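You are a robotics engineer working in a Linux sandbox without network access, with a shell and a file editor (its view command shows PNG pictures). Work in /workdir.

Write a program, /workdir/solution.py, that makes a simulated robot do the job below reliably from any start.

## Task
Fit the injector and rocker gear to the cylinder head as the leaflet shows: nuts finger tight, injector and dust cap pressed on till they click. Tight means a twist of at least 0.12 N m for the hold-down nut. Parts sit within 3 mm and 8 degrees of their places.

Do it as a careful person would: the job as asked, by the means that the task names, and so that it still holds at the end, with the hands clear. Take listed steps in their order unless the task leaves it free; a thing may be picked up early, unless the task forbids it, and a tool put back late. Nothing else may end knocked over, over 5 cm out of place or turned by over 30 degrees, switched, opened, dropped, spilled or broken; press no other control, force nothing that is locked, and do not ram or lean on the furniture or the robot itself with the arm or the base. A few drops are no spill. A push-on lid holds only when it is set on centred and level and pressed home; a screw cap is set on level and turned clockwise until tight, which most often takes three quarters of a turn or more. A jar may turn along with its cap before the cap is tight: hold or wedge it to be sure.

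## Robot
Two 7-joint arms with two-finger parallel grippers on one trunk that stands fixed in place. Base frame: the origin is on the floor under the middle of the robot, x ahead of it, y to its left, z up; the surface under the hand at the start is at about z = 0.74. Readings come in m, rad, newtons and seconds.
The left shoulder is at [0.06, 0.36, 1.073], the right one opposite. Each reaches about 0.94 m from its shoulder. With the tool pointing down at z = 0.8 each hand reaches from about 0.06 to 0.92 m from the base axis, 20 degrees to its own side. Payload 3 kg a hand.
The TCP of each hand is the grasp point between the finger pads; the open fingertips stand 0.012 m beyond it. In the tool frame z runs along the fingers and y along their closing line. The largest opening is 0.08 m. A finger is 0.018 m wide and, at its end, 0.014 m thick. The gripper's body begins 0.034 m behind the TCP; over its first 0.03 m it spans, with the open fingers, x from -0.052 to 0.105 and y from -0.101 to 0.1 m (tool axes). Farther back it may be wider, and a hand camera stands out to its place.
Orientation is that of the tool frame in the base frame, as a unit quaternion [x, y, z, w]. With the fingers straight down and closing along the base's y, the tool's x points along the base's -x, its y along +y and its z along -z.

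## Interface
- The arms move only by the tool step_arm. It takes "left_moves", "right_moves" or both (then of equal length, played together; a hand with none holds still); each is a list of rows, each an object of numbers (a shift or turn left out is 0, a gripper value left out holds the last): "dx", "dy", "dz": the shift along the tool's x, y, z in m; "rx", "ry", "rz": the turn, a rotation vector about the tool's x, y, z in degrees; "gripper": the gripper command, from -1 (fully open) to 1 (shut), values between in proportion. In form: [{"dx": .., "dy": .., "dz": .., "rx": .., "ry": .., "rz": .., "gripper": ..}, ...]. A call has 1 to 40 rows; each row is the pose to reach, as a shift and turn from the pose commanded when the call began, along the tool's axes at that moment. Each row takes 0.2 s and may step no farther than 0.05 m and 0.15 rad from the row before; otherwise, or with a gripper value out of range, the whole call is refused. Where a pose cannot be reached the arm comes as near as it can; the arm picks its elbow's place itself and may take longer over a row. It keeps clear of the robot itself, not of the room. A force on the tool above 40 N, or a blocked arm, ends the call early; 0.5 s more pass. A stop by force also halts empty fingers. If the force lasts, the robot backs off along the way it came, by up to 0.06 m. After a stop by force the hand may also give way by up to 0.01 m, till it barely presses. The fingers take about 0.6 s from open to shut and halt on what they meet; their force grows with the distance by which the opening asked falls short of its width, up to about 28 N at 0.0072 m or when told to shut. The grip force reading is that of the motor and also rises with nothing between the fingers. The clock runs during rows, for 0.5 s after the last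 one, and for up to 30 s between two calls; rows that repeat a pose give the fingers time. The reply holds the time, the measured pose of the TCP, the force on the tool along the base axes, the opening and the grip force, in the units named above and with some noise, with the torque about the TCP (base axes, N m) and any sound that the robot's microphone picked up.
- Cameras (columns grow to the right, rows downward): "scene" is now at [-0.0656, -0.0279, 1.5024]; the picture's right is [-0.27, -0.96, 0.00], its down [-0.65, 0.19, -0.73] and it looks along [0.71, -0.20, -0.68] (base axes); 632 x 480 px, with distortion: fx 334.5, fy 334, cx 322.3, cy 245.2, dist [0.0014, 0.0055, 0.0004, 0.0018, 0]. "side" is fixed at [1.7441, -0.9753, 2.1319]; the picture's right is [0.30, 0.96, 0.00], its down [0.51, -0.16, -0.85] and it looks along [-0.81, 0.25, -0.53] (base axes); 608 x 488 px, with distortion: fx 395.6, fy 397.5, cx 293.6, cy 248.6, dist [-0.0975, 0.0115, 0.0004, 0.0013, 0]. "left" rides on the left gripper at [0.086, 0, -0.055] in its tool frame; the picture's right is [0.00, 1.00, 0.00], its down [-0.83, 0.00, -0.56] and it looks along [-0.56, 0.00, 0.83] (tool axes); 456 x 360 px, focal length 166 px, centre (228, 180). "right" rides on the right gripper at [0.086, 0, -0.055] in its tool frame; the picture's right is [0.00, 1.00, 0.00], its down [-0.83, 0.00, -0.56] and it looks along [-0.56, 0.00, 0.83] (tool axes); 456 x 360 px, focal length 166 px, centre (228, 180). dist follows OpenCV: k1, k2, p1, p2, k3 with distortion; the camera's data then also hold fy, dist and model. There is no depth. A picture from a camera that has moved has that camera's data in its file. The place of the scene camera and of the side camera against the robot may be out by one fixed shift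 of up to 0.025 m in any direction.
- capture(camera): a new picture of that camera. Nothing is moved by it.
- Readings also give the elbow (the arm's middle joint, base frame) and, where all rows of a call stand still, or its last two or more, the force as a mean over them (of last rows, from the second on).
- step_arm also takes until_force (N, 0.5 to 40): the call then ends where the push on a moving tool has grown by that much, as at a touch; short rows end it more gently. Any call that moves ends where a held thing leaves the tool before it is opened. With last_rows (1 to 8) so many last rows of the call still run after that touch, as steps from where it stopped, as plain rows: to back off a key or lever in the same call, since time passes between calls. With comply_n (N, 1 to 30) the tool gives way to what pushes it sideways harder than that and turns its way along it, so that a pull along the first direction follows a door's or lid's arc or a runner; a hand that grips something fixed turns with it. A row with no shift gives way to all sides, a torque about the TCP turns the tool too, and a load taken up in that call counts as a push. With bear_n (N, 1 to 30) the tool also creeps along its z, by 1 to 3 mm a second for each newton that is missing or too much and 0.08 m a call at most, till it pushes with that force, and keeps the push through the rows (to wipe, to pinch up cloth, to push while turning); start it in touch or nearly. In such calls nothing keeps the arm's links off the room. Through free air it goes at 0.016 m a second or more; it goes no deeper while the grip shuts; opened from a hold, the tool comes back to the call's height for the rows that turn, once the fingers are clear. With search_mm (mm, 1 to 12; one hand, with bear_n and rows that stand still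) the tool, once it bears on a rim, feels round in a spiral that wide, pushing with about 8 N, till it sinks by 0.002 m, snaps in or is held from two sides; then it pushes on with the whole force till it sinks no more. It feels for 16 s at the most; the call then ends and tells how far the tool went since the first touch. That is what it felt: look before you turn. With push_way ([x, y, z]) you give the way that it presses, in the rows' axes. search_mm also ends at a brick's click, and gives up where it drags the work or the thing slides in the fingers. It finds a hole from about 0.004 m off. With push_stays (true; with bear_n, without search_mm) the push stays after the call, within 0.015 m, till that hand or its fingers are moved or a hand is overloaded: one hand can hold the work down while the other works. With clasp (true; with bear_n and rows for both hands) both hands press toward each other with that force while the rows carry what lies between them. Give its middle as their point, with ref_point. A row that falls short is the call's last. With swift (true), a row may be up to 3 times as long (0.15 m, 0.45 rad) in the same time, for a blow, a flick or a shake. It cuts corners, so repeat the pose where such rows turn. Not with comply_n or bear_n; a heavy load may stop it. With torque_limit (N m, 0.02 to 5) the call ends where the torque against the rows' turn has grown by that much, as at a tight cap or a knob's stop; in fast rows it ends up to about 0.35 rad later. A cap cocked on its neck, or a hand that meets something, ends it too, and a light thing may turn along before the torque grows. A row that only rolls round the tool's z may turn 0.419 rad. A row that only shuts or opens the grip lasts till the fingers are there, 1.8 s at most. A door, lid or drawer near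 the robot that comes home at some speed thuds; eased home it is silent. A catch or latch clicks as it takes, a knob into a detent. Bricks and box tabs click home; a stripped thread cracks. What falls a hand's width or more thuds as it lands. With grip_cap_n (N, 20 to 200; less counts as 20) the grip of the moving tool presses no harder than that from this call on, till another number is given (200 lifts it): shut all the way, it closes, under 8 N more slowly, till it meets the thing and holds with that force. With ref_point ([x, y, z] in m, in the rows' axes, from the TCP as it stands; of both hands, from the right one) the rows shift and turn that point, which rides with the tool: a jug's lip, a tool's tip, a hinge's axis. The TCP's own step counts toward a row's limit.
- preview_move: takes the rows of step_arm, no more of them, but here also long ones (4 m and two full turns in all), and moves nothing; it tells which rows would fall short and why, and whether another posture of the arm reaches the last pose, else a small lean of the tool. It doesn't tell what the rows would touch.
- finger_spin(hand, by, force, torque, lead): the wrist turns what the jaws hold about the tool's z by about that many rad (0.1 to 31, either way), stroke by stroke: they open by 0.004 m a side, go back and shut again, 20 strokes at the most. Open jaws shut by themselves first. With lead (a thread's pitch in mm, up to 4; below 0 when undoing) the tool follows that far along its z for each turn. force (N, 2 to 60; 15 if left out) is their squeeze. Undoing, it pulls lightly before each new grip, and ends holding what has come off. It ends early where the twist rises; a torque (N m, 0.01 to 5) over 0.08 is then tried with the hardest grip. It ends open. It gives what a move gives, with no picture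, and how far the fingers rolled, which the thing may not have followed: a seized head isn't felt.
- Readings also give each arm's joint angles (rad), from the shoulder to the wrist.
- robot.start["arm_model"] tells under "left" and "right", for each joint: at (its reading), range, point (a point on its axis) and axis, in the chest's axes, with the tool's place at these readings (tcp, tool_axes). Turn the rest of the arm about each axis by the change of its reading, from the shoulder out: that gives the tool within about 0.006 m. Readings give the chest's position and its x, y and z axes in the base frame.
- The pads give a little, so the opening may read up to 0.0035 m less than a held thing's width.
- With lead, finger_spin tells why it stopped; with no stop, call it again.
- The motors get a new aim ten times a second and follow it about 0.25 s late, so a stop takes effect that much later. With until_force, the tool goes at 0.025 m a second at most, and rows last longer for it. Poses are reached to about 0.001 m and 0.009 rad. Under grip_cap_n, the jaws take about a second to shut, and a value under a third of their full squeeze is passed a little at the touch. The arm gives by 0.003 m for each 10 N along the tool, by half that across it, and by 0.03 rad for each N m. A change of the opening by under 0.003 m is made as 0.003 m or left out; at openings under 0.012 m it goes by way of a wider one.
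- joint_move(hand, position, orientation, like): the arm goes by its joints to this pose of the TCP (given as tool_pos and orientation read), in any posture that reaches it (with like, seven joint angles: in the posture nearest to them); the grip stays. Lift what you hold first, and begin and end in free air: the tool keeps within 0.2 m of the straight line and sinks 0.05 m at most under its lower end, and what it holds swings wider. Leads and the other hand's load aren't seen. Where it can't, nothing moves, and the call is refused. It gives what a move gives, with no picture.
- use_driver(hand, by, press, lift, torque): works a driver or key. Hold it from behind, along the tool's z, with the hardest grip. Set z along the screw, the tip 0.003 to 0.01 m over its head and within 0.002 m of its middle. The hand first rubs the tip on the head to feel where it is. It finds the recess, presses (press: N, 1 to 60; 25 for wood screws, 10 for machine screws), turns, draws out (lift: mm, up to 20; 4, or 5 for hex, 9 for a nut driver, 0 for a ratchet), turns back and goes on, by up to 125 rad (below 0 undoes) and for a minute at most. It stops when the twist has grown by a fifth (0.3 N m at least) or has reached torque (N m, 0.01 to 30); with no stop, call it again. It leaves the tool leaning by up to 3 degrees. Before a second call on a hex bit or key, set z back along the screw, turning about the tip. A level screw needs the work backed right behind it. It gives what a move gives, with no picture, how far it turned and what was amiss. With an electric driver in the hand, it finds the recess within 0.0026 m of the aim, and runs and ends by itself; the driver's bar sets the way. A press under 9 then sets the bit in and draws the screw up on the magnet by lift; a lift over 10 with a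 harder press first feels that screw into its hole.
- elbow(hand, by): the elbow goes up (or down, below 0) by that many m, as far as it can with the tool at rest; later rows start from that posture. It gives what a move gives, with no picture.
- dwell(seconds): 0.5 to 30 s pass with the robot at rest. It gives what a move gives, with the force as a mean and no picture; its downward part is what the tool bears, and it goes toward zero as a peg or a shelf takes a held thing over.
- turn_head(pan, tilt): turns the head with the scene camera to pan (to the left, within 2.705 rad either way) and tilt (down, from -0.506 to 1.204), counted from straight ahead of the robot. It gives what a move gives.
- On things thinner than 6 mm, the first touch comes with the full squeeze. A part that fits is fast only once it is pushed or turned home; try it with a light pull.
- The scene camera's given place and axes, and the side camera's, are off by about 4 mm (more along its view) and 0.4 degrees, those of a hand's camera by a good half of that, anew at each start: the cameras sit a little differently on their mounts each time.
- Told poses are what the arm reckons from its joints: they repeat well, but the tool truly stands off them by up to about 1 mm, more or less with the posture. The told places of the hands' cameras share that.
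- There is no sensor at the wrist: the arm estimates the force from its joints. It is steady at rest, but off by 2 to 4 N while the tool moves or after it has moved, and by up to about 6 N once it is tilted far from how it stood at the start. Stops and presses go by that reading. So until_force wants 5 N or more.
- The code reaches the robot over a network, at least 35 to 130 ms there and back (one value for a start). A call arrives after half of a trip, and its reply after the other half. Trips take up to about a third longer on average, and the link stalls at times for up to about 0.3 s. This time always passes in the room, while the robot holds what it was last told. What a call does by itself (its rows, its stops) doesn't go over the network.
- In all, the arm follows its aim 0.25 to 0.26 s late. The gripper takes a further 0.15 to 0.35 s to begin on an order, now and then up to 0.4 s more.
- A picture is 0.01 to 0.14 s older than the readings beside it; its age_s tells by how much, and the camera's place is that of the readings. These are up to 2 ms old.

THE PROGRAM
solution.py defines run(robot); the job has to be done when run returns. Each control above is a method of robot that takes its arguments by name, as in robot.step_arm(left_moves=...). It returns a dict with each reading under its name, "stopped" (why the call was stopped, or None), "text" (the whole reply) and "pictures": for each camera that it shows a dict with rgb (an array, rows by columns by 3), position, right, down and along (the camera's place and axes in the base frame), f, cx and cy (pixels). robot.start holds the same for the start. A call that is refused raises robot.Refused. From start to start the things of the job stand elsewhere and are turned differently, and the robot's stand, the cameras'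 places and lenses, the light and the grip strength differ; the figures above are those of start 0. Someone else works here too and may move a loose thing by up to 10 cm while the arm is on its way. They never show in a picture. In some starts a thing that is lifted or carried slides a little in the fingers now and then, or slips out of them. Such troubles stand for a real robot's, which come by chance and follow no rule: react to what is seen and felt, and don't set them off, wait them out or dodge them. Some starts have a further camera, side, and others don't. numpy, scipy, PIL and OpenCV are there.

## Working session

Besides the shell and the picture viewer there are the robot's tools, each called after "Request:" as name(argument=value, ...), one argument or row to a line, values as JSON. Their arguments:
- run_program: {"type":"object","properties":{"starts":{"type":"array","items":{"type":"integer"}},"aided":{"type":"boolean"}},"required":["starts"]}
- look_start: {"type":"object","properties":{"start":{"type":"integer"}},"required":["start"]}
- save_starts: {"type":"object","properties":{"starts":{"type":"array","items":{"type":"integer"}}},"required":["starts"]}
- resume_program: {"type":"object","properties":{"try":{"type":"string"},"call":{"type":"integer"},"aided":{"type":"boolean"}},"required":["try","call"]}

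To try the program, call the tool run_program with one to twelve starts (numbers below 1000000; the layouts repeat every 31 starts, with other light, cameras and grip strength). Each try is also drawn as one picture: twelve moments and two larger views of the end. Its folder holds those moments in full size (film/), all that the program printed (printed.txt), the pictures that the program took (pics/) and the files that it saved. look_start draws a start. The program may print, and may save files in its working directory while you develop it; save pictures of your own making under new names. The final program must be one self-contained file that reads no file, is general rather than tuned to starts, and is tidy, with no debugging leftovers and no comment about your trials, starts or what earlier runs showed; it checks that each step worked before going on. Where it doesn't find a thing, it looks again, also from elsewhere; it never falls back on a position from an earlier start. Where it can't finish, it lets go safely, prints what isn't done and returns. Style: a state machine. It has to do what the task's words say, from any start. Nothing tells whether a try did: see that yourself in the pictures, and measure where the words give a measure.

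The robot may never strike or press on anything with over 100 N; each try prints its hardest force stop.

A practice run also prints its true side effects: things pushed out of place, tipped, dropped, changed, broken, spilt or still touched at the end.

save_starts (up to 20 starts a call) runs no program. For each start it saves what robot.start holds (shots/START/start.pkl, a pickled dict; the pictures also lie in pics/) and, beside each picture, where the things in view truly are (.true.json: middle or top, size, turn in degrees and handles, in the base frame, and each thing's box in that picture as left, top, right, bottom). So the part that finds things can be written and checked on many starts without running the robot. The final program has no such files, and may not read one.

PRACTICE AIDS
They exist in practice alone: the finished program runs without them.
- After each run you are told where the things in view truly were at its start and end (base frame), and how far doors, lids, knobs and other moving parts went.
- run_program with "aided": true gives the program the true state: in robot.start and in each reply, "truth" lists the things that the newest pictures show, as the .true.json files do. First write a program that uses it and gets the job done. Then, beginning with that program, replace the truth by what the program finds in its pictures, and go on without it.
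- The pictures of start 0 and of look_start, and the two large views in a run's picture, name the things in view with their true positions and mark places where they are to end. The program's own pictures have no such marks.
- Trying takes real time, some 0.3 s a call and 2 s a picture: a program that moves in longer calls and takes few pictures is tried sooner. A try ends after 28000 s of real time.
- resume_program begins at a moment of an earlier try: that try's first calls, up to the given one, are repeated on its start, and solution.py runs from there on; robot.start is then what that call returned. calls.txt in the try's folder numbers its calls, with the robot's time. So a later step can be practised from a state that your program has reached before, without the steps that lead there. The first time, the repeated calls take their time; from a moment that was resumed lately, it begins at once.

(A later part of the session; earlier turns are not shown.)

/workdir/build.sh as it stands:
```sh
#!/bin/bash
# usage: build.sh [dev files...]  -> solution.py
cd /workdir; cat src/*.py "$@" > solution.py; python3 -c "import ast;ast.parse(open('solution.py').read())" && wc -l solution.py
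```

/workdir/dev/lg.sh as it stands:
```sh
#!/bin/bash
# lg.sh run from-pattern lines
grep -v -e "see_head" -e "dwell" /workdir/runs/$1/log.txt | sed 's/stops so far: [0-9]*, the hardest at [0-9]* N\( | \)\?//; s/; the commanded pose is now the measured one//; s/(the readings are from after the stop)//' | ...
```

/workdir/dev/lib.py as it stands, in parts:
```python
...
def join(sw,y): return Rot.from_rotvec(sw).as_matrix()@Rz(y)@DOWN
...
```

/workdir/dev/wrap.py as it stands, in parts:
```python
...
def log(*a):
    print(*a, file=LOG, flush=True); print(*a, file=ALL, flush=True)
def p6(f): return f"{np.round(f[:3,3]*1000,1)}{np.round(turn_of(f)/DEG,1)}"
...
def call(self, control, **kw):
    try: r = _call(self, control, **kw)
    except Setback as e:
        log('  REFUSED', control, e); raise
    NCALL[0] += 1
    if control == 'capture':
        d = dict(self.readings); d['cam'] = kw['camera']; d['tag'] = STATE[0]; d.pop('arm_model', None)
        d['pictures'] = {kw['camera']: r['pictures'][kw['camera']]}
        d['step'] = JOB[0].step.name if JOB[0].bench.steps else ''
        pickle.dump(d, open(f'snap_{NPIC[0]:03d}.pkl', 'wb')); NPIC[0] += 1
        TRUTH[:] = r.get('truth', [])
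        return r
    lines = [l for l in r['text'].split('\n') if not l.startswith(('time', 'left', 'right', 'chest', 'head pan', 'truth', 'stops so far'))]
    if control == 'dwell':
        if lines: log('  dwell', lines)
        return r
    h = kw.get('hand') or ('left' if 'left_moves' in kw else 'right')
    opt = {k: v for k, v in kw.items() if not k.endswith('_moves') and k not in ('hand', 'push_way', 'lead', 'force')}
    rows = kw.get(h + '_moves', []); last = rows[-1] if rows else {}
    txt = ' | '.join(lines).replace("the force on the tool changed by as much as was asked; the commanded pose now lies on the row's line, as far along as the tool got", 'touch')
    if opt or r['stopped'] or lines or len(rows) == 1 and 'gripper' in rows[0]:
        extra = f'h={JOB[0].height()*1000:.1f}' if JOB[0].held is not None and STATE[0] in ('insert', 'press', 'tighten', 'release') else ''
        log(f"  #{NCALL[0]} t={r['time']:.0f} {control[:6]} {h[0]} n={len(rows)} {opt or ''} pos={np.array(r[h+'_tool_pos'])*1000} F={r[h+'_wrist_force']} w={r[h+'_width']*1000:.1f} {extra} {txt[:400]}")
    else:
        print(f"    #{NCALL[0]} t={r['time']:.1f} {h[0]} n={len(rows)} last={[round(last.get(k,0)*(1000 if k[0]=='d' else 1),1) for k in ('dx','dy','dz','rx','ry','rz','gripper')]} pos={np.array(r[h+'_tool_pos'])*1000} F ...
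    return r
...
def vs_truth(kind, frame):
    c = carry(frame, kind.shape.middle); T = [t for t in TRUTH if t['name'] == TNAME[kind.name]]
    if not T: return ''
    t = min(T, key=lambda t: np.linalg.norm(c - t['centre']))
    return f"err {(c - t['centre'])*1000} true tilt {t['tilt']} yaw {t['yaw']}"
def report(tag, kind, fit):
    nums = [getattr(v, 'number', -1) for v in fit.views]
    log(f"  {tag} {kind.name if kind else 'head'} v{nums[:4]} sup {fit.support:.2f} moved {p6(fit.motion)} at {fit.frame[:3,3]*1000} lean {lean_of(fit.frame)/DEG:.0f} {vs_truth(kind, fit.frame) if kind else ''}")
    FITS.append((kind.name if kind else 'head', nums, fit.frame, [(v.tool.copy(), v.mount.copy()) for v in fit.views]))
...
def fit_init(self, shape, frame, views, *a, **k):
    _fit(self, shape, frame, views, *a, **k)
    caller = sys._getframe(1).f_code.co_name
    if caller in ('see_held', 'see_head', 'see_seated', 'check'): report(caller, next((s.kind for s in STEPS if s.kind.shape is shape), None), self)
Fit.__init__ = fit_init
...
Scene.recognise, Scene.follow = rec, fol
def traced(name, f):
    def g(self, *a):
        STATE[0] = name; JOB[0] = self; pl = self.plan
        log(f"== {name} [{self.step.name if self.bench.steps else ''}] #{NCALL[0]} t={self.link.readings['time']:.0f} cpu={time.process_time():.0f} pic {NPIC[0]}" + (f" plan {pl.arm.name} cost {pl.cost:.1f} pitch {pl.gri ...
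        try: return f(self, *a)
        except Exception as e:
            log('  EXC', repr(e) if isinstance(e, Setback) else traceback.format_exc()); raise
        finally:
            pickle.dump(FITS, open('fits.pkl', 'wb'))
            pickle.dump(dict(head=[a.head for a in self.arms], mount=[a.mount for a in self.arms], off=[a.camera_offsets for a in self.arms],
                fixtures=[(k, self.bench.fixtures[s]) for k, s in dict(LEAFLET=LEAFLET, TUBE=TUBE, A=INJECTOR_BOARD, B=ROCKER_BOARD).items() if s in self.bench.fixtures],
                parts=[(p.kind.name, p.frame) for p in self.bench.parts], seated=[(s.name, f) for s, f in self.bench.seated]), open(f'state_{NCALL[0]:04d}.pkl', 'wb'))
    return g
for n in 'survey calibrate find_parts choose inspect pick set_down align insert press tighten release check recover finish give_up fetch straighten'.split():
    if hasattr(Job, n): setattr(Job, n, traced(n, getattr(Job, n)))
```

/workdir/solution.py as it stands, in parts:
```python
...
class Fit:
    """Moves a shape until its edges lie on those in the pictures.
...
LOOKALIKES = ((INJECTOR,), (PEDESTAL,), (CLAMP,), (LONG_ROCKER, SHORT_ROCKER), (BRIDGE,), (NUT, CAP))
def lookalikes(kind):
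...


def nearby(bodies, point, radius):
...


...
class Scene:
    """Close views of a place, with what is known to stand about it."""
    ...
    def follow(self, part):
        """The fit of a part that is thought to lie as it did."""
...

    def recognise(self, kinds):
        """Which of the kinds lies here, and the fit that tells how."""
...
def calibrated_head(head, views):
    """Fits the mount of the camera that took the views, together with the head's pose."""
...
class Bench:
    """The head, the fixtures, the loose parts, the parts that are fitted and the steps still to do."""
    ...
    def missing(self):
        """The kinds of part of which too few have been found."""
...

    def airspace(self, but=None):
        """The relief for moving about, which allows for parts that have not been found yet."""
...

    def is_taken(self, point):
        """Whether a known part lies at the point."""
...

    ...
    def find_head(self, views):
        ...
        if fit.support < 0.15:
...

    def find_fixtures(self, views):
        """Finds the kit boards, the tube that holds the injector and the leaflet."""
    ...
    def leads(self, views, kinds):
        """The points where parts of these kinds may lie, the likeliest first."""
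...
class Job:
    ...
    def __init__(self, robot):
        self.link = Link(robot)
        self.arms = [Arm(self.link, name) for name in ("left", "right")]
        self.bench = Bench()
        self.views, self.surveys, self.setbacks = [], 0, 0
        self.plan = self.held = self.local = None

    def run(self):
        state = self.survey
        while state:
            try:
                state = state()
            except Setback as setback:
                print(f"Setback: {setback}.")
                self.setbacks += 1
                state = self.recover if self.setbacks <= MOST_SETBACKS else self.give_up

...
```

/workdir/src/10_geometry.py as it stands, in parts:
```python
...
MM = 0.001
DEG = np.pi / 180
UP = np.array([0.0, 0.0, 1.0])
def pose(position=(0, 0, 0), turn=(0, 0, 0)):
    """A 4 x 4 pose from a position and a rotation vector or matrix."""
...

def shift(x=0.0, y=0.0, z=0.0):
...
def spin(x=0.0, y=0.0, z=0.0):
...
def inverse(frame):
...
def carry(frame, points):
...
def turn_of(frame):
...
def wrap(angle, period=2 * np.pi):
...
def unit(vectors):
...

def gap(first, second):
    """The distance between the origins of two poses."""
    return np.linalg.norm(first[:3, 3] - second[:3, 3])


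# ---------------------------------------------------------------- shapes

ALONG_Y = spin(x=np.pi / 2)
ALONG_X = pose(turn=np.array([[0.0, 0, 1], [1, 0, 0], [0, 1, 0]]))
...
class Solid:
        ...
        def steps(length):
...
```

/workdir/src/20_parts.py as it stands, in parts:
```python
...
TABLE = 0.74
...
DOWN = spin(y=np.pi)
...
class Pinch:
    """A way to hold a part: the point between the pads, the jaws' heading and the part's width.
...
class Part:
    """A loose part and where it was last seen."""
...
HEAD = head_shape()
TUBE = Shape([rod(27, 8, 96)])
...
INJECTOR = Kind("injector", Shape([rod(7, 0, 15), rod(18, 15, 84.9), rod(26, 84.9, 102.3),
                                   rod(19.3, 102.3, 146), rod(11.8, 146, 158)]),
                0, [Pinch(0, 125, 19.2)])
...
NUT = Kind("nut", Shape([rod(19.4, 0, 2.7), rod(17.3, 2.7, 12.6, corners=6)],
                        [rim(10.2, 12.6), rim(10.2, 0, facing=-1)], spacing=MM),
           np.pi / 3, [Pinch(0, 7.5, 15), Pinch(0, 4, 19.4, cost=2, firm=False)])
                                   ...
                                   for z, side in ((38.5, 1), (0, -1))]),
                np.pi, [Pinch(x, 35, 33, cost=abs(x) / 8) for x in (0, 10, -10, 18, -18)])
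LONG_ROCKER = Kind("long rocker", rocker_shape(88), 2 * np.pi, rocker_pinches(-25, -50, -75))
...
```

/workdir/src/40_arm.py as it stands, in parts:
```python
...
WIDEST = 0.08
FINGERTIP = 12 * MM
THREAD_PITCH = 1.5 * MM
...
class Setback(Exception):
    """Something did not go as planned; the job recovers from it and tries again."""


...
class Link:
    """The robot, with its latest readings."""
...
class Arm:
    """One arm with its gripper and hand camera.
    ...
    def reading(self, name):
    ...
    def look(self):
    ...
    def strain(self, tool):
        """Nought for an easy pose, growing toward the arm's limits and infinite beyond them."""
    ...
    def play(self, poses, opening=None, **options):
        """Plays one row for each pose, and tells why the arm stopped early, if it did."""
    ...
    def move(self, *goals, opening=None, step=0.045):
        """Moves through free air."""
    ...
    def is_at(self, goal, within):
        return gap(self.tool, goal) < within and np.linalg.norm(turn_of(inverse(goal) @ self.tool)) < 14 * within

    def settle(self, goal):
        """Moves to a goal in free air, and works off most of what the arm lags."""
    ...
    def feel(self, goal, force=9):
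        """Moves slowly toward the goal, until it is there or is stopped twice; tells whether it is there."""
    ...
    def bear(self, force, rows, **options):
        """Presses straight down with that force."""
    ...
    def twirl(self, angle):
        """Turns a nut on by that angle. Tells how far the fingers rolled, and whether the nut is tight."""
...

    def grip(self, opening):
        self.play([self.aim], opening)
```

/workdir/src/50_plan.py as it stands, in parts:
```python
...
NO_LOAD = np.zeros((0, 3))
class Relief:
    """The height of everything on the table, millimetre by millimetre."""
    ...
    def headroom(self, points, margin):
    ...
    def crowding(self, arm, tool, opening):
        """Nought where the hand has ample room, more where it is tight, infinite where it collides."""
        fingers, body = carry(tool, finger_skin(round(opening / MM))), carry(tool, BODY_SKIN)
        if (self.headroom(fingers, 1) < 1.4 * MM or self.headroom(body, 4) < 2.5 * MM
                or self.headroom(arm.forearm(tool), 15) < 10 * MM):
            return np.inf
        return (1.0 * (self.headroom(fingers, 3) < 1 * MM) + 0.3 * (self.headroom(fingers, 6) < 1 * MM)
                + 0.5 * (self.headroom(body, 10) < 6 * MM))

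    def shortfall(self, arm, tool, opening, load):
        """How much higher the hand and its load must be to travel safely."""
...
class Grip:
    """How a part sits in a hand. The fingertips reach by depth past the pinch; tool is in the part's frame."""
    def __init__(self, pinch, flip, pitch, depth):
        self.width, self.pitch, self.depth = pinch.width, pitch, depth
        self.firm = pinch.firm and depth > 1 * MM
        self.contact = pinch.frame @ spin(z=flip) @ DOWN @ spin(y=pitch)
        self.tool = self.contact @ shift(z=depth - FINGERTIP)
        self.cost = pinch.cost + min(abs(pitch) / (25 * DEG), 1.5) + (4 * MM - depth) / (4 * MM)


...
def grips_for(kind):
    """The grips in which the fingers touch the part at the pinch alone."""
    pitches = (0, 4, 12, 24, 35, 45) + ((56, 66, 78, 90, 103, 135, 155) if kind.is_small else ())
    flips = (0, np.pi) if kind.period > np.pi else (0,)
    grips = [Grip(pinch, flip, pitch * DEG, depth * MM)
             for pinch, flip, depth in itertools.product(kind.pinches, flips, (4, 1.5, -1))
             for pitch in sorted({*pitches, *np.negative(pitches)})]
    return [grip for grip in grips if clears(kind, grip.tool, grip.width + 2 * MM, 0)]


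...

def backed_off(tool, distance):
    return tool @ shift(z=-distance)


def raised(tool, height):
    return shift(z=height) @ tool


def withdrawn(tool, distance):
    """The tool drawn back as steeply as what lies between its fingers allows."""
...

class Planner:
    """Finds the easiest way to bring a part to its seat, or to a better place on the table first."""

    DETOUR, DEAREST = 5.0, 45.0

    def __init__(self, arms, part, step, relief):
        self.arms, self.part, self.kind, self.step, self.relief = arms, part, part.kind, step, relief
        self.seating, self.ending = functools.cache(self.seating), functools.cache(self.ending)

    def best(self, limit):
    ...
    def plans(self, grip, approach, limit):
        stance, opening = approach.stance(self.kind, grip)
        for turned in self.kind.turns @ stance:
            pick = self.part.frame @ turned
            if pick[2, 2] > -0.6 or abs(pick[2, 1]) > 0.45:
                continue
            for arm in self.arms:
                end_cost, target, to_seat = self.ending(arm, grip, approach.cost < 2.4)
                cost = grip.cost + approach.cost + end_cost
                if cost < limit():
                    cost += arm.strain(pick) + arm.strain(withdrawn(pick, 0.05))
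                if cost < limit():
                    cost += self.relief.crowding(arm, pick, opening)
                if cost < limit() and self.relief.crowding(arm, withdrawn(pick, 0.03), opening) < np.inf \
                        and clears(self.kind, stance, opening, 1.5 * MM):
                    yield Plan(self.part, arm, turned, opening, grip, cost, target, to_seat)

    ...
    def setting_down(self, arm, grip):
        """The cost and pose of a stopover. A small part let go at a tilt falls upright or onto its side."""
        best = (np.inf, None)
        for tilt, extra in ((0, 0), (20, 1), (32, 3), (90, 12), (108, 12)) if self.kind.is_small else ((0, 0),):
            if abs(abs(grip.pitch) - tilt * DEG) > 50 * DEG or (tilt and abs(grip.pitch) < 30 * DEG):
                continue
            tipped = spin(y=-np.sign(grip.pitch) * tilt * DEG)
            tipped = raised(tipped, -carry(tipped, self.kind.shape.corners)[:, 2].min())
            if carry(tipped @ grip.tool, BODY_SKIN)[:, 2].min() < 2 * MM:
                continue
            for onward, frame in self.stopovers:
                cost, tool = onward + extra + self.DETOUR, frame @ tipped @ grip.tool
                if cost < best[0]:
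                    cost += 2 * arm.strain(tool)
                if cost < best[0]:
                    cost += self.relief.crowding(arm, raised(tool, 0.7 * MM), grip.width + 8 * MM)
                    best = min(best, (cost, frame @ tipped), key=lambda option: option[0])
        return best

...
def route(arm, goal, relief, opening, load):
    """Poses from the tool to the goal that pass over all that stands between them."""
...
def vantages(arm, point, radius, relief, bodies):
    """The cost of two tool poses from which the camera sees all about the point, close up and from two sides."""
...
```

```bash
cd /workdir && dev/lg.sh 014_start7 "inspect \[left bridge" 26 220; grep -h "see_head" runs/014_start*/log.txt | awk '{for(i=1;i<=NF;i++) if($i=="sup") printf "%s ", $(i+1)}' | cut -c1-900
```

```text
== inspect [left bridge] #254 t=704 cpu=69 pic 58 plan right cost 2.1 pitch 12 x 10 depth 4.0 open 27 seat True lean 12
  follow d=1.5 bridge v[58, 59] sup 0.59 moved [0.1 0.5 0.3][ 0. -0. -0.] at [ 636.  -288.2  746.6] lean 0 err [-0.  -0.2 -1.3] true tilt 0 yaw 172.0
== pick [left bridge] #262 t=723 cpu=69 pic 60
  #265 t=727 step_a r n=6 {'until_force': 12} pos=[ 638.  -276.9  762.3] F=[-0.6, -0.6, 3.2] w=27.1  
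  #269 t=730 step_a r n=1  pos=[ 636.7 -275.9  762.3] F=[-1.4, -1.8, 2.9] w=14.8  stopped in row 1 (right hand): the force on the tool passed its limit at 40 N 
  see_held bridge v[60] sup 0.27 moved [0.6 0.6 0.1][-0.  -0.2  0.7] at [ 634.4 -288.7  776.3] lean 0 err [-1.6 -0.7 28.4] true tilt 0 yaw 171.0
== align [left bridge] #272 t=732 cpu=69 pic 61
  see_held bridge v[61] sup 0.16 moved [ 0.9 -0.5  0. ][ 0.  -0.9  0.2] at [628.4 -75.5 904.8] lean 1 err [ -7.5 212.5 156.9] true tilt 0 yaw 171.0
  #276 t=739 step_a r n=1  pos=[614.4 -76.4 916.2] F=[0.1, -1.0, -0.8] w=16.7  
  #277 t=740 step_a r n=1  pos=[614.5 -76.6 916.3] F=[-0.1, -0.9, -0.6] w=16.7  
  #278 t=741 step_a r n=1  pos=[614.7 -76.3 917.3] F=[0.2, -2.2, 0.1] w=16.7  
  see_held bridge v[62] sup 0.24 moved [ 0.3 -0.   0. ][ 0.  -1.6  0.2] at [627.8 -76.5 901.4] lean 2 err [ -7.9 211.5 153.5] true tilt 0 yaw 171.0
  #281 t=743 step_a r n=1  pos=[614.6 -76.6 916.2] F=[0.1, -1.7, 0.0] w=16.7  
  #282 t=744 step_a r n=1  pos=[613.7 -76.7 916.1] F=[1.3, -1.7, -0.6] w=16.7  
  #283 t=745 step_a r n=1  pos=[614.  -75.7 917.1] F=[0.1, -2.5, 0.7] w=16.7  
  see_held bridge v[63] sup 0.21 moved [0.3 0.1 0. ][ 0.  -1.  -0.2] at [627.7 -75.7 901.7] lean 1 err [ -8.2 212.3 153.8] true tilt 0 yaw 171.0
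  #286 t=747 step_a r n=1  pos=[613.5 -75.8 916.3] F=[-0.1, -2.4, 0.6] w=16.7  
  #287 t=748 step_a r n=1  pos=[613.  -77.1 916.3] F=[-0.4, -1.2, 1.0] w=16.7  
  #288 t=748 step_a r n=1  pos=[614.7 -75.9 916.5] F=[-0.6, -1.6, -0.9] w=16.7  
  see_held bridge v[64] sup 0.22 moved [-0.2 -0.  -0. ][-0.   1.5  0.4] at [628.6 -76.3 901.5] lean 1 err [ -7.6 211.7 153.6] true tilt 0 yaw 171.0
  #291 t=750 step_a r n=1  pos=[613.7 -75.8 916.4] F=[-0.4, -2.1, 0.4] w=16.7  
  #292 t=751 step_a r n=1  pos=[614.8 -76.  916.4] F=[0.1, -2.2, 0.3] w=16.7  
  #293 t=752 step_a r n=1  pos=[614.2 -76.4 917.4] F=[-0.3, -2.1, 0.5] w=16.7  
== insert [left bridge] #293 t=752 cpu=70 pic 65 held [ 9.7  0.3 18.1][ -1.9 165.8   0.1]
  #294 t=753 step_a r n=3 {'until_force': 9} pos=[614.3 -76.5 905.2] F=[-0.1, -1.9, 1.2] w=16.7 h=-2.3 
== release [left bridge] #294 t=753 cpu=70 pic 65
  #295 t=754 step_a r n=1  pos=[614.1 -76.5 904.9] F=[0.2, -1.1, 0.4] w=20.7  
0.75 0.76 0.74 0.68 0.67 0.66 0.62 0.66 0.64 0.66 0.56 0.56 0.62 0.71 0.69 0.70 0.72 0.72 0.69 0.68 0.69 0.68 0.65 0.63 0.59 0.55 0.53 0.68 0.64 0.63 0.67 0.54 0.57 0.55 0.56 0.61 0.69 0.69 0.62 0.54 0.53 0.53 0.53 0.74 0.75 0.72 0.55 0.55 0.53 0.62 0.60 0.65 0.67 0.69 0.69 0.66 0.65 0.66 0.65 0.63 0.60 0.65 0.65 0.59 0.63 0.63 0.64 0.65 0.66 0.49 0.45 0.44 0.43 0.45 0.43 0.44 0.43 0.43 0.45 0.45 0.44 0.43 0.44 0.43 0.44 0.45 0.51 
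```

```bash
cd /workdir && python3 - <<'E'
def sub(path, a, b, n=1):
    s=open(path).read(); assert a in s, (path,a); open(path,'w').write(s.replace(a,b,n))
q='src/50_plan.py'
sub(q,"(4, 1.5, -1))","(3.2, 1.2, -1))")
sub(q,"(4 * MM - depth) / (4 * MM)","(3.2 * MM - depth) / (3 * MM)")
sub(q,"self.headroom(fingers, 1) < 1.4 * MM","self.headroom(fingers, 1) < 1.7 * MM")
sub(q,'''    def __init__(self, arms, part, step, relief):
        self.arms, self.part, self.kind, self.step, self.relief = arms, part, part.kind, step, relief
''','''    def __init__(self, arms, part, step, relief, shunned=()):
        self.arms, self.part, self.kind, self.step, self.relief = arms, part, part.kind, step, relief
        self.shunned = shunned
''')
sub(q,'''                    cost += self.relief.crowding(arm, pick, opening)
''','''                    cost += self.relief.crowding(arm, pick, opening)
                    cost += 4 * sum(is_near(pick, failed, 8 * MM, 15 * DEG) for failed in self.shunned)
''')
sub(q,"raised(tool, 0.7 * MM), grip.width + 8 * MM)","raised(tool, 1 * MM), grip.width + 8 * MM)")
sub('src/20_parts.py',"Pinch(x, 35, 33,","Pinch(x, 34, 33,")
sub('src/10_geometry.py','''    return np.linalg.norm(first[:3, 3] - second[:3, 3])
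''','''    return np.linalg.norm(first[:3, 3] - second[:3, 3])


def is_near(first, second, distance, angle):
    return gap(first, second) < distance and np.linalg.norm(turn_of(inverse(first) @ second)) < angle
''')
a='src/40_arm.py'
sub(a,"return gap(self.tool, goal) < within and np.linalg.norm(turn_of(inverse(goal) @ self.tool)) < 14 * within","return is_near(self.tool, goal, within, 14 * within)")
sub(a,'''    def grip(self, opening):
        self.play([self.aim], opening)
''','''    def grip(self, opening):
        """Drives the fingers to that opening, lifting them a little if they jam on the way."""
        for lift in (0, 1.5 * MM):
            if not self.play([raised(self.aim, lift)], opening):
                return
        raise Setback(f"the {self.name} fingers are jammed")
''')
s=open(q).read()
i=s.index('def backed_off'); j=s.index('class Planner')
moved=s[s.index('def raised'):j]
open(q,'w').write(s[:i]+s[j:])
sub('src/10_geometry.py','def gap(first',moved.replace('def raised(tool, height):\n    return shift(z=height) @ tool','def raised(frame, height):\n    return shift(z=height) @ frame')+'def gap(first')
E
cat > src/60_job.py <<'E'


# ---------------------------------------------------------------- the job

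SURVEY_SPOTS = {"left": ((0.47, 0.36), (0.76, 0.36), (0.76, 0.12), (0.47, 0.12)),
                "right": ((0.47, -0.62), (0.76, -0.62), (0.76, -0.38), (0.47, -0.38), (0.47, -0.13), (0.76, -0.13))}
MOST_SETBACKS = 12


class Job:
    """A state machine: each state is a method that returns the next one, or raises a Setback.

    While a part is in a hand, held is its pose in the tool's frame; local is the head's pose as last seen."""

    def __init__(self, robot):
        self.link = Link(robot)
        self.arms = [Arm(self.link, name) for name in ("left", "right")]
        self.bench = Bench()
        self.views, self.shunned, self.surveys, self.setbacks = [], [], 0, 0
        self.plan = self.held = self.local = None

    def run(self):
        state = self.survey
        while state:
            try:
                state = state()
            except Setback as setback:
                print(f"Setback: {setback}.")
                self.setbacks += 1
                state = self.recover if self.setbacks <= MOST_SETBACKS else self.give_up

    @property
    def step(self):
        return self.bench.steps[0]

    @property
    def arm(self):
        return self.plan.arm

    @property
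    def part(self):
        return self.plan.part

    # Getting about

    def travel(self, arm, goal, opening=None):
        """Takes one arm to the goal, once the other is out of its way."""
        for other in self.arms:
            if other is not arm and not other.is_at(other.rest, 0.03):
                other.move(*route(other, other.rest, self.bench.airspace(), other.opening, NO_LOAD))
        if self.held is None:
            relief, load = self.bench.airspace(), NO_LOAD
        else:
            relief, load = self.bench.airspace(self.part), carry(self.held, self.part.kind.skin)
        arm.move(*route(arm, goal, relief, max(opening or 0, arm.opening), load), opening=opening)

    def look_from(self, arm, tool, opening=WIDEST):
        """A view from that pose, or from the nearest one that is free and in reach."""
        relief, outward = self.bench.airspace(), unit((tool[:3, 3] - arm.shoulder) * (1, 1, 0))
        for distance in sorted(np.arange(-0.4, 0.2, 0.01), key=abs):
            free = shift(*distance * outward) @ tool
            free = raised(free, max(relief.shortfall(arm, free, opening, NO_LOAD), 0))
            if arm.strain(free) < 5:
                self.travel(arm, free, opening)
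                return arm.look()
        raise Setback(f"the {arm.name} arm has no place to look from")

    # Finding things

    def survey(self):
        """Looks over the whole table, each time from other sides."""
        heading = (0, 40, -40)[self.surveys % 3] * DEG
        self.surveys += 1
        self.views = [self.look_from(arm, shift(x, y, TABLE + 0.31) @ spin(z=heading) @ DOWN)
                      for arm in self.arms for x, y in SURVEY_SPOTS[arm.name]]
        if any(arm.head is None for arm in self.arms):
            self.bench.find_head(self.views)
            self.bench.find_fixtures(self.views)
            return self.calibrate
        return self.find_parts

    def calibrate(self):
        """Learns from views of the head how each camera sits on its hand."""
        centre = carry(self.bench.head, (0.01, 0, 0))
        for arm in self.arms[::-1]:
            bearing = np.arctan2(*(centre - arm.shoulder)[1::-1])
            for turn, lean, height in ((85, 0, 0.27), (0, 0, 0.26), (0, -25, 0.3), (-85, 0, 0.27), (-140, 0, 0.33)):
                tool = pose(centre + height * UP) @ spin(z=bearing + arm.side * turn * DEG) @ spin(y=lean * DEG) @ DOWN
                self.views.append(self.look_from(arm, tool @ shift(x=0.04 * bool(lean))))
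            head, support = calibrated_head(self.bench.head, [view for view in self.views if view.mount is arm.mount])
            if support < 0.25:
                raise Setback(f"the {arm.name} camera does not see the head clearly")
            arm.head, arm.clarity = head, support
        self.bench.head = self.arms[1].head
        self.bench.find_fixtures(self.views)
        return self.find_parts

    def find_parts(self):
        """Follows up the leads in the survey, until each part that is needed has been seen close up."""
        bench = self.bench
        if INJECTOR in bench.missing():
            bench.parts.append(Part(INJECTOR, raised(bench.fixtures[TUBE], 12 * MM)))
        for kinds in LOOKALIKES:
            for point in bench.leads(self.views, kinds) if bench.missing() & set(kinds) else ():
                if bench.missing() & set(kinds) and not bench.is_taken(point):
                    self.examine(point, kinds)
        if not bench.missing():
            self.surveys = 0
        elif self.surveys < 3:
            return self.survey
        elif self.step.kind not in [part.kind for part in bench.parts]:
            raise Setback(f"no {self.step.kind.name} was found")
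        return self.choose

    def is_convincing(self, arm, fit):
        """Whether enough of a part's edges show. Fewer will do the longer the search has gone on."""
        return fit.support > arm.clarity * max(0.78 - 0.06 * self.surveys, 0.5)

    def examine(self, point, kinds):
        """Looks closely at a point, once more if in doubt, and notes the part that lies there."""
        bench, radius = self.bench, max(kind.size.max() for kind in kinds) / 2
        for _ in range(2):
            relief, bodies = bench.airspace(), nearby(bench.bodies(), point, 0.25)
            options = [(*vantages(arm, point, radius, relief, bodies), arm) for arm in self.arms]
            _, tools, arm = min(options, key=lambda option: option[0] + 2 * option[2].is_at(option[2].rest, 0.03))
            views = [self.look_from(arm, tool) for tool in tools]
            kind, fit = Scene(views, point, bodies).recognise(kinds) if views else (None, None)
            if kind not in bench.missing() or fit.support < 0.4 * arm.clarity:
                return
            part = Part(kind, fit.frame)
            if self.is_convincing(arm, fit):
                return bench.parts.append(part)
            if np.linalg.norm(part.middle - point) < 5 * MM:
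                return
            point = part.middle

    def find_again(self):
        """Forgets where the planned part lay, and looks for it about that place."""
        self.bench.parts.remove(self.part)
        self.examine(self.part.middle, lookalikes(self.part.kind))
        return self.choose if self.part.kind not in self.bench.missing() else self.survey

    # Picking a part up

    def choose(self):
        """Chooses the part, the arm and the grip for the next step."""
        if not self.bench.steps:
            return self.finish
        parts = [part for part in self.bench.parts if part.kind is self.step.kind]
        if not parts:
            return self.survey
        self.plan = None
        for part in parts:
            planner = Planner(self.arms, part, self.step, Relief(self.bench.bodies(part)), self.shunned)
            self.plan = planner.best(self.plan.cost if self.plan else Planner.DEAREST) or self.plan
        if not self.plan:
            self.bench.parts = [part for part in self.bench.parts if part not in parts]
            self.setbacks += 5
            raise Setback(f"no {self.step.kind.name} can be gripped where it lies")
        return self.inspect

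    def inspect(self):
        """Checks from just above it that the part lies as it did."""
        arm, part, plan = self.arm, self.part, self.plan
        views = [self.look_from(arm, plan.hover @ shift(-0.05, 0, -0.05), plan.opening)]
        self.travel(arm, plan.hover, plan.opening)
        views.append(arm.look())
        fit = Scene(views, part.middle, self.bench.bodies(part)).follow(part)
        if not self.is_convincing(arm, fit) or gap(fit.frame, part.frame) > 6 * MM:
            raise Setback(f"the {part.kind.name} does not lie as it did", self.find_again)
        planned, part.frame = plan.pick, fit.frame
        if not is_near(planned, plan.pick, 1.5 * MM, 3 * DEG) \
                and Relief(self.bench.bodies(part)).crowding(arm, raised(plan.pick, 1 * MM), plan.opening) == np.inf:
            raise Setback(f"the fingers have too little room at the {part.kind.name}", self.choose)
        return self.pick

    def pick(self):
        arm, part, plan = self.arm, self.part, self.plan
        self.shunned.append(plan.pick)
        arm.settle(plan.hover)
        if not arm.feel(plan.pick, 12):
            raise Setback(f"the fingers met something on their way to the {part.kind.name}", self.find_again)
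        self.held = inverse(plan.grip.tool) @ inverse(plan.pick) @ arm.tool if False else inverse(arm.tool) @ plan.pick @ inverse(plan.grip.tool)
        arm.grip(0)
        self.check_grip()
        arm.move(pose(part.frame[:3, 2] * 0.1) @ arm.aim if part.kind is INJECTOR else raised(arm.aim, 0.03), step=0.015)
        self.see_held(arm.look())
        return self.align if plan.to_seat else self.set_down

    def is_holding(self):
        return (self.held is not None and -3.5 * MM < self.arm.opening - self.plan.grip.width < 3 * MM
                and self.arm.reading("grasp_force") > 8)

    def check_grip(self):
        if not self.is_holding():
            raise Setback(f"the {self.part.kind.name} is not in the fingers")

    def see_held(self, view):
        """Measures how the part sits in the fingers, and whether it has slid in them."""
        self.check_grip()
        kind, frame = self.part.kind, view.tool @ self.held
        pivot = view.tool @ shift(z=FINGERTIP - self.plan.grip.depth)
        spread = (1 * MM, 1 * MM, 0.3 * MM, 0.005, 0.02 if kind.is_small else 0.05, 0.02)
        fit = Fit(kind.shape, frame, [view], spread, (4, 3, 2, 1.5), pivot=pivot)
        for slide, turn in itertools.product((0, 3 * MM), (0, 0.1, -0.1)):
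            start = raised(pivot @ spin(y=turn) @ inverse(pivot) @ frame, -slide)
            slid = Fit(kind.shape, start, [view], (1.5 * MM, 0.5 * MM, 2 * MM, 0.02, 0.1, 0.02), (6, 4, 3, 2, 1.5),
                       pivot=pivot)
            if slid.support > fit.support * 1.12:
                fit = slid
        self.held = inverse(view.tool) @ fit.frame
        self.seen = fit

    def set_down(self):
        """Puts the part on a roomy spot of the table, from where it can be gripped better."""
        arm, part = self.arm, self.part
        self.travel(arm, raised(self.plan.target, 15 * MM) @ inverse(self.held))
        self.see_held(arm.look())
        arm.feel(raised(self.plan.target, 0.5 * MM) @ inverse(self.held))
        self.let_go(8 * MM)
        return self.find_again

    def let_go(self, spare):
        """Opens the fingers and draws them up and off the part."""
        arm, part = self.arm, self.part
        part.frame, self.held = arm.tool @ self.held, None
        arm.grip(self.plan.grip.width + spare)
        top = carry(part.frame, part.kind.shape.corners)[:, 2].max()
        arm.move(withdrawn(arm.aim, top - arm.aim[2, 3] + 0.035), step=0.015)

    # Fitting a part

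    def tool_at(self, height):
        """The tool's pose that holds the part at that height above its seat."""
        return raised(self.local @ self.plan.target, height) @ inverse(self.held)

    def height(self):
        return (self.arm.tool @ self.held)[2, 3] - (self.local @ self.plan.target)[2, 3]

    def see_head(self, view, part_frame):
        """Measures where the head stands, as the arm sees it from here."""
        head, step = self.arm.head, self.step
        others = self.bench.bodies(self.part, self.local)[1:] + [(step.kind.shape, part_frame)]
        self.local = Fit(HEAD, head, [view], (1.5 * MM, 1.5 * MM, 0.7 * MM, 0.001, 0.001, 0.003), (3, 2, 1.5, 1.5),
                         others, pivot=pose(carry(head, step.seat[:3, 3] + step.entry * UP))).frame

    def align(self):
        """Brings the part just over its seat, and corrects by what the camera sees of both."""
        arm, step = self.arm, self.step
        self.local = arm.head
        self.travel(arm, self.tool_at(step.entry + 12 * MM))
        for _ in range(4):
            view = arm.look()
            self.see_held(view)
            self.see_head(view, view.tool @ self.held)
            goal = self.tool_at(step.entry + 4 * MM)
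            aligned = arm.is_at(goal, 1.2 * MM)
            arm.settle(goal)
            if aligned:
                break
        return self.insert

    def insert(self):
        """Lowers the part onto its counterpart, feeling for the hole where it catches."""
        arm, step = self.arm, self.step
        self.link.snaps = 0
        lowest = step.rest - 2 * MM * (bool(step.finish) or not step.rest)
        for attempt in range(3):
            if attempt:
                arm.bear(10, 3, search_mm=3)
            arm.feel(raised(arm.aim, min(lowest - self.height(), 0)))
            self.check_grip()
            if self.height() < step.rest + np.clip(step.entry / 8, 2.5 * MM, 6 * MM):
                return {"press": self.press, "tighten": self.tighten, None: self.release}[step.finish]
        raise Setback(f"the {step.name} does not go on")

    def press(self):
        for _ in range(2):
            self.arm.bear(30, 15)
            if self.link.snaps:
                return self.release
        raise Setback(f"the {self.step.name} did not click")

    def tighten(self):
        """Runs the nut down a few turns at a time, with the tool over its axis, until the twist is there."""
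        arm, upright = self.arm, Grip(NUT.pinches[0], 0, 0, 3.2 * MM)
        height, start = min(self.height(), self.step.rest), self.local @ self.plan.target @ upright.tool
        if not arm.is_at(raised(start, self.height()), 1.5 * MM):
            arm.grip(upright.width + 10 * MM)
            arm.settle(raised(start, height))
        for _ in range(7):
            rolled, tight = arm.twirl(12)
            height = max(height - rolled / (2 * np.pi) * THREAD_PITCH, 0)
            if tight:
                break
            arm.settle(raised(start, height))
        self.held = inverse(arm.tool) @ self.local @ self.plan.target
        return self.release

    def release(self):
        self.let_go(10 * MM if self.step.kind is NUT else 6 * MM)
        return self.check

    def check(self):
        """Looks whether the part sits in its place."""
        step, view = self.step, self.arm.look()
        self.see_head(view, self.local @ self.plan.target)
        seat = self.local @ self.plan.target
        others, spread = self.bench.bodies(self.part, self.local), (0.5 * MM, 0.5 * MM, 3 * MM, 0.02, 0.02, 0.3)
        fit = max((Fit(step.kind.shape, raised(seat, height), [view], spread, (4, 3, 2, 1.5), others, pivot=seat)
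                   for height in (0, 4 * MM, 8 * MM)), key=lambda fit: fit.support)
        self.seen = fit
        if fit.support < 0.5 * self.arm.clarity:
            raise Setback(f"the {step.name} is not in its place", self.find_again)
        self.bench.parts.remove(self.part)
        self.bench.seated.append((self.bench.steps.pop(0), self.plan.target))
        self.shunned, self.setbacks = [], 0
        return self.choose

    # Ending, well or otherwise

    def recover(self):
        """Gets clear, and goes on from what is then in the hand."""
        if self.is_holding():
            return self.align if self.plan.to_seat else self.set_down
        if self.held is not None:
            self.let_go(max(self.arm.opening - self.plan.grip.width, 0) + 8 * MM)
            return self.find_again
        return self.resume or (self.choose if all(arm.head is not None for arm in self.arms) else self.survey)

    def finish(self):
        for arm in self.arms:
            self.travel(arm, arm.rest)

    def give_up(self):
        print("Not done:", ", ".join(step.name for step in self.bench.steps))


def run(robot):
    Job(robot).run()
E
python3 - <<'E'
def sub(path, a, b, n=1):
    s=open(path).read(); assert a in s, (path,a); open(path,'w').write(s.replace(a,b,n))
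j='/workdir/src/60_job.py'
sub(j,"inverse(plan.grip.tool) @ inverse(plan.pick) @ arm.tool if False else ","")
sub(j,'''                self.setbacks += 1
                state''','''                self.setbacks, self.resume = self.setbacks + 1, setback.resume
                state''')
sub(j,"self.plan = self.held = self.local = None","self.plan = self.held = self.local = self.resume = None")
sub('/workdir/src/40_arm.py','''    """Something did not go as planned; the job recovers from it and tries again."""
''','''    """Something did not go as planned; the job recovers from it and may name the state to resume in."""

    def __init__(self, reason, resume=None):
        super().__init__(reason)
        self.resume = resume
''')
w='/workdir/dev/wrap.py'
sub(w,"    if caller in ('see_held', 'see_head', 'see_seated', 'check'): report","    if caller in ('see_head',): report")
sub(w,"finish give_up fetch straighten'","finish give_up fetch straighten find_again'")
sub(w,"        try: return f(self, *a)\n","        try:\n            r = f(self, *a)\n            if name == 'calibrate': log('  clarity', [round(a.clarity, 2) for a in self.arms])\n            if name == 'check': report('check', self.part.kind, self.seen)\n            return r\n")
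sub(w,"def traced(name, f):","""_sh = Job.see_held
def sh(self, view):
    old = self.held; _sh(self, view); d = inverse(old) @ self.held
    log(f"  see_held {self.part.kind.name} v[{view.number}] sup {self.seen.support:.2f} {'SLID' if self.seen.spread[2] > 0.001 else ''} change {p6(d)} {vs_truth(self.part.kind, self.seen.frame)}")
    FITS.append((self.part.kind.name, [view.number], self.seen.frame, [(view.tool.copy(), view.mount.copy())]))
Job.see_held = sh
def traced(name, f):""")
sub(w,"""w={r[h+'_width']*1000:.1f} {extra}""","""w={r[h+'_width']*1000:.1f} g={r[h+'_grasp_force']} {extra}""")
E
cd /workdir; ./build.sh dev/wrap.py; python3 - <<'E'
import pickle
for k in (43,49,55,60,92):
    d=pickle.load(open(f'/workdir/runs/014_start5/snap_{k:03d}.pkl','rb')); print(d['tag'],d[d['cam']+'_grasp_force'],d[d['cam']+'_width'])
for k in (60,61):
    d=pickle.load(open(f'/workdir/runs/014_start7/snap_{k:03d}.pkl','rb')); print(d['tag'],d[d['cam']+'_grasp_force'],d[d['cam']+'_width'])
E
python3 -m pyflakes solution.py 2>/dev/null | head
```

```text
1798 solution.py
align 37.9 0.019
align 38.1 0.0167
align 37.9 0.0143
pick 37.3 0.0146
align 37.7 0.033
pick 0.1 0.0167
align 0.1 0.0167
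```

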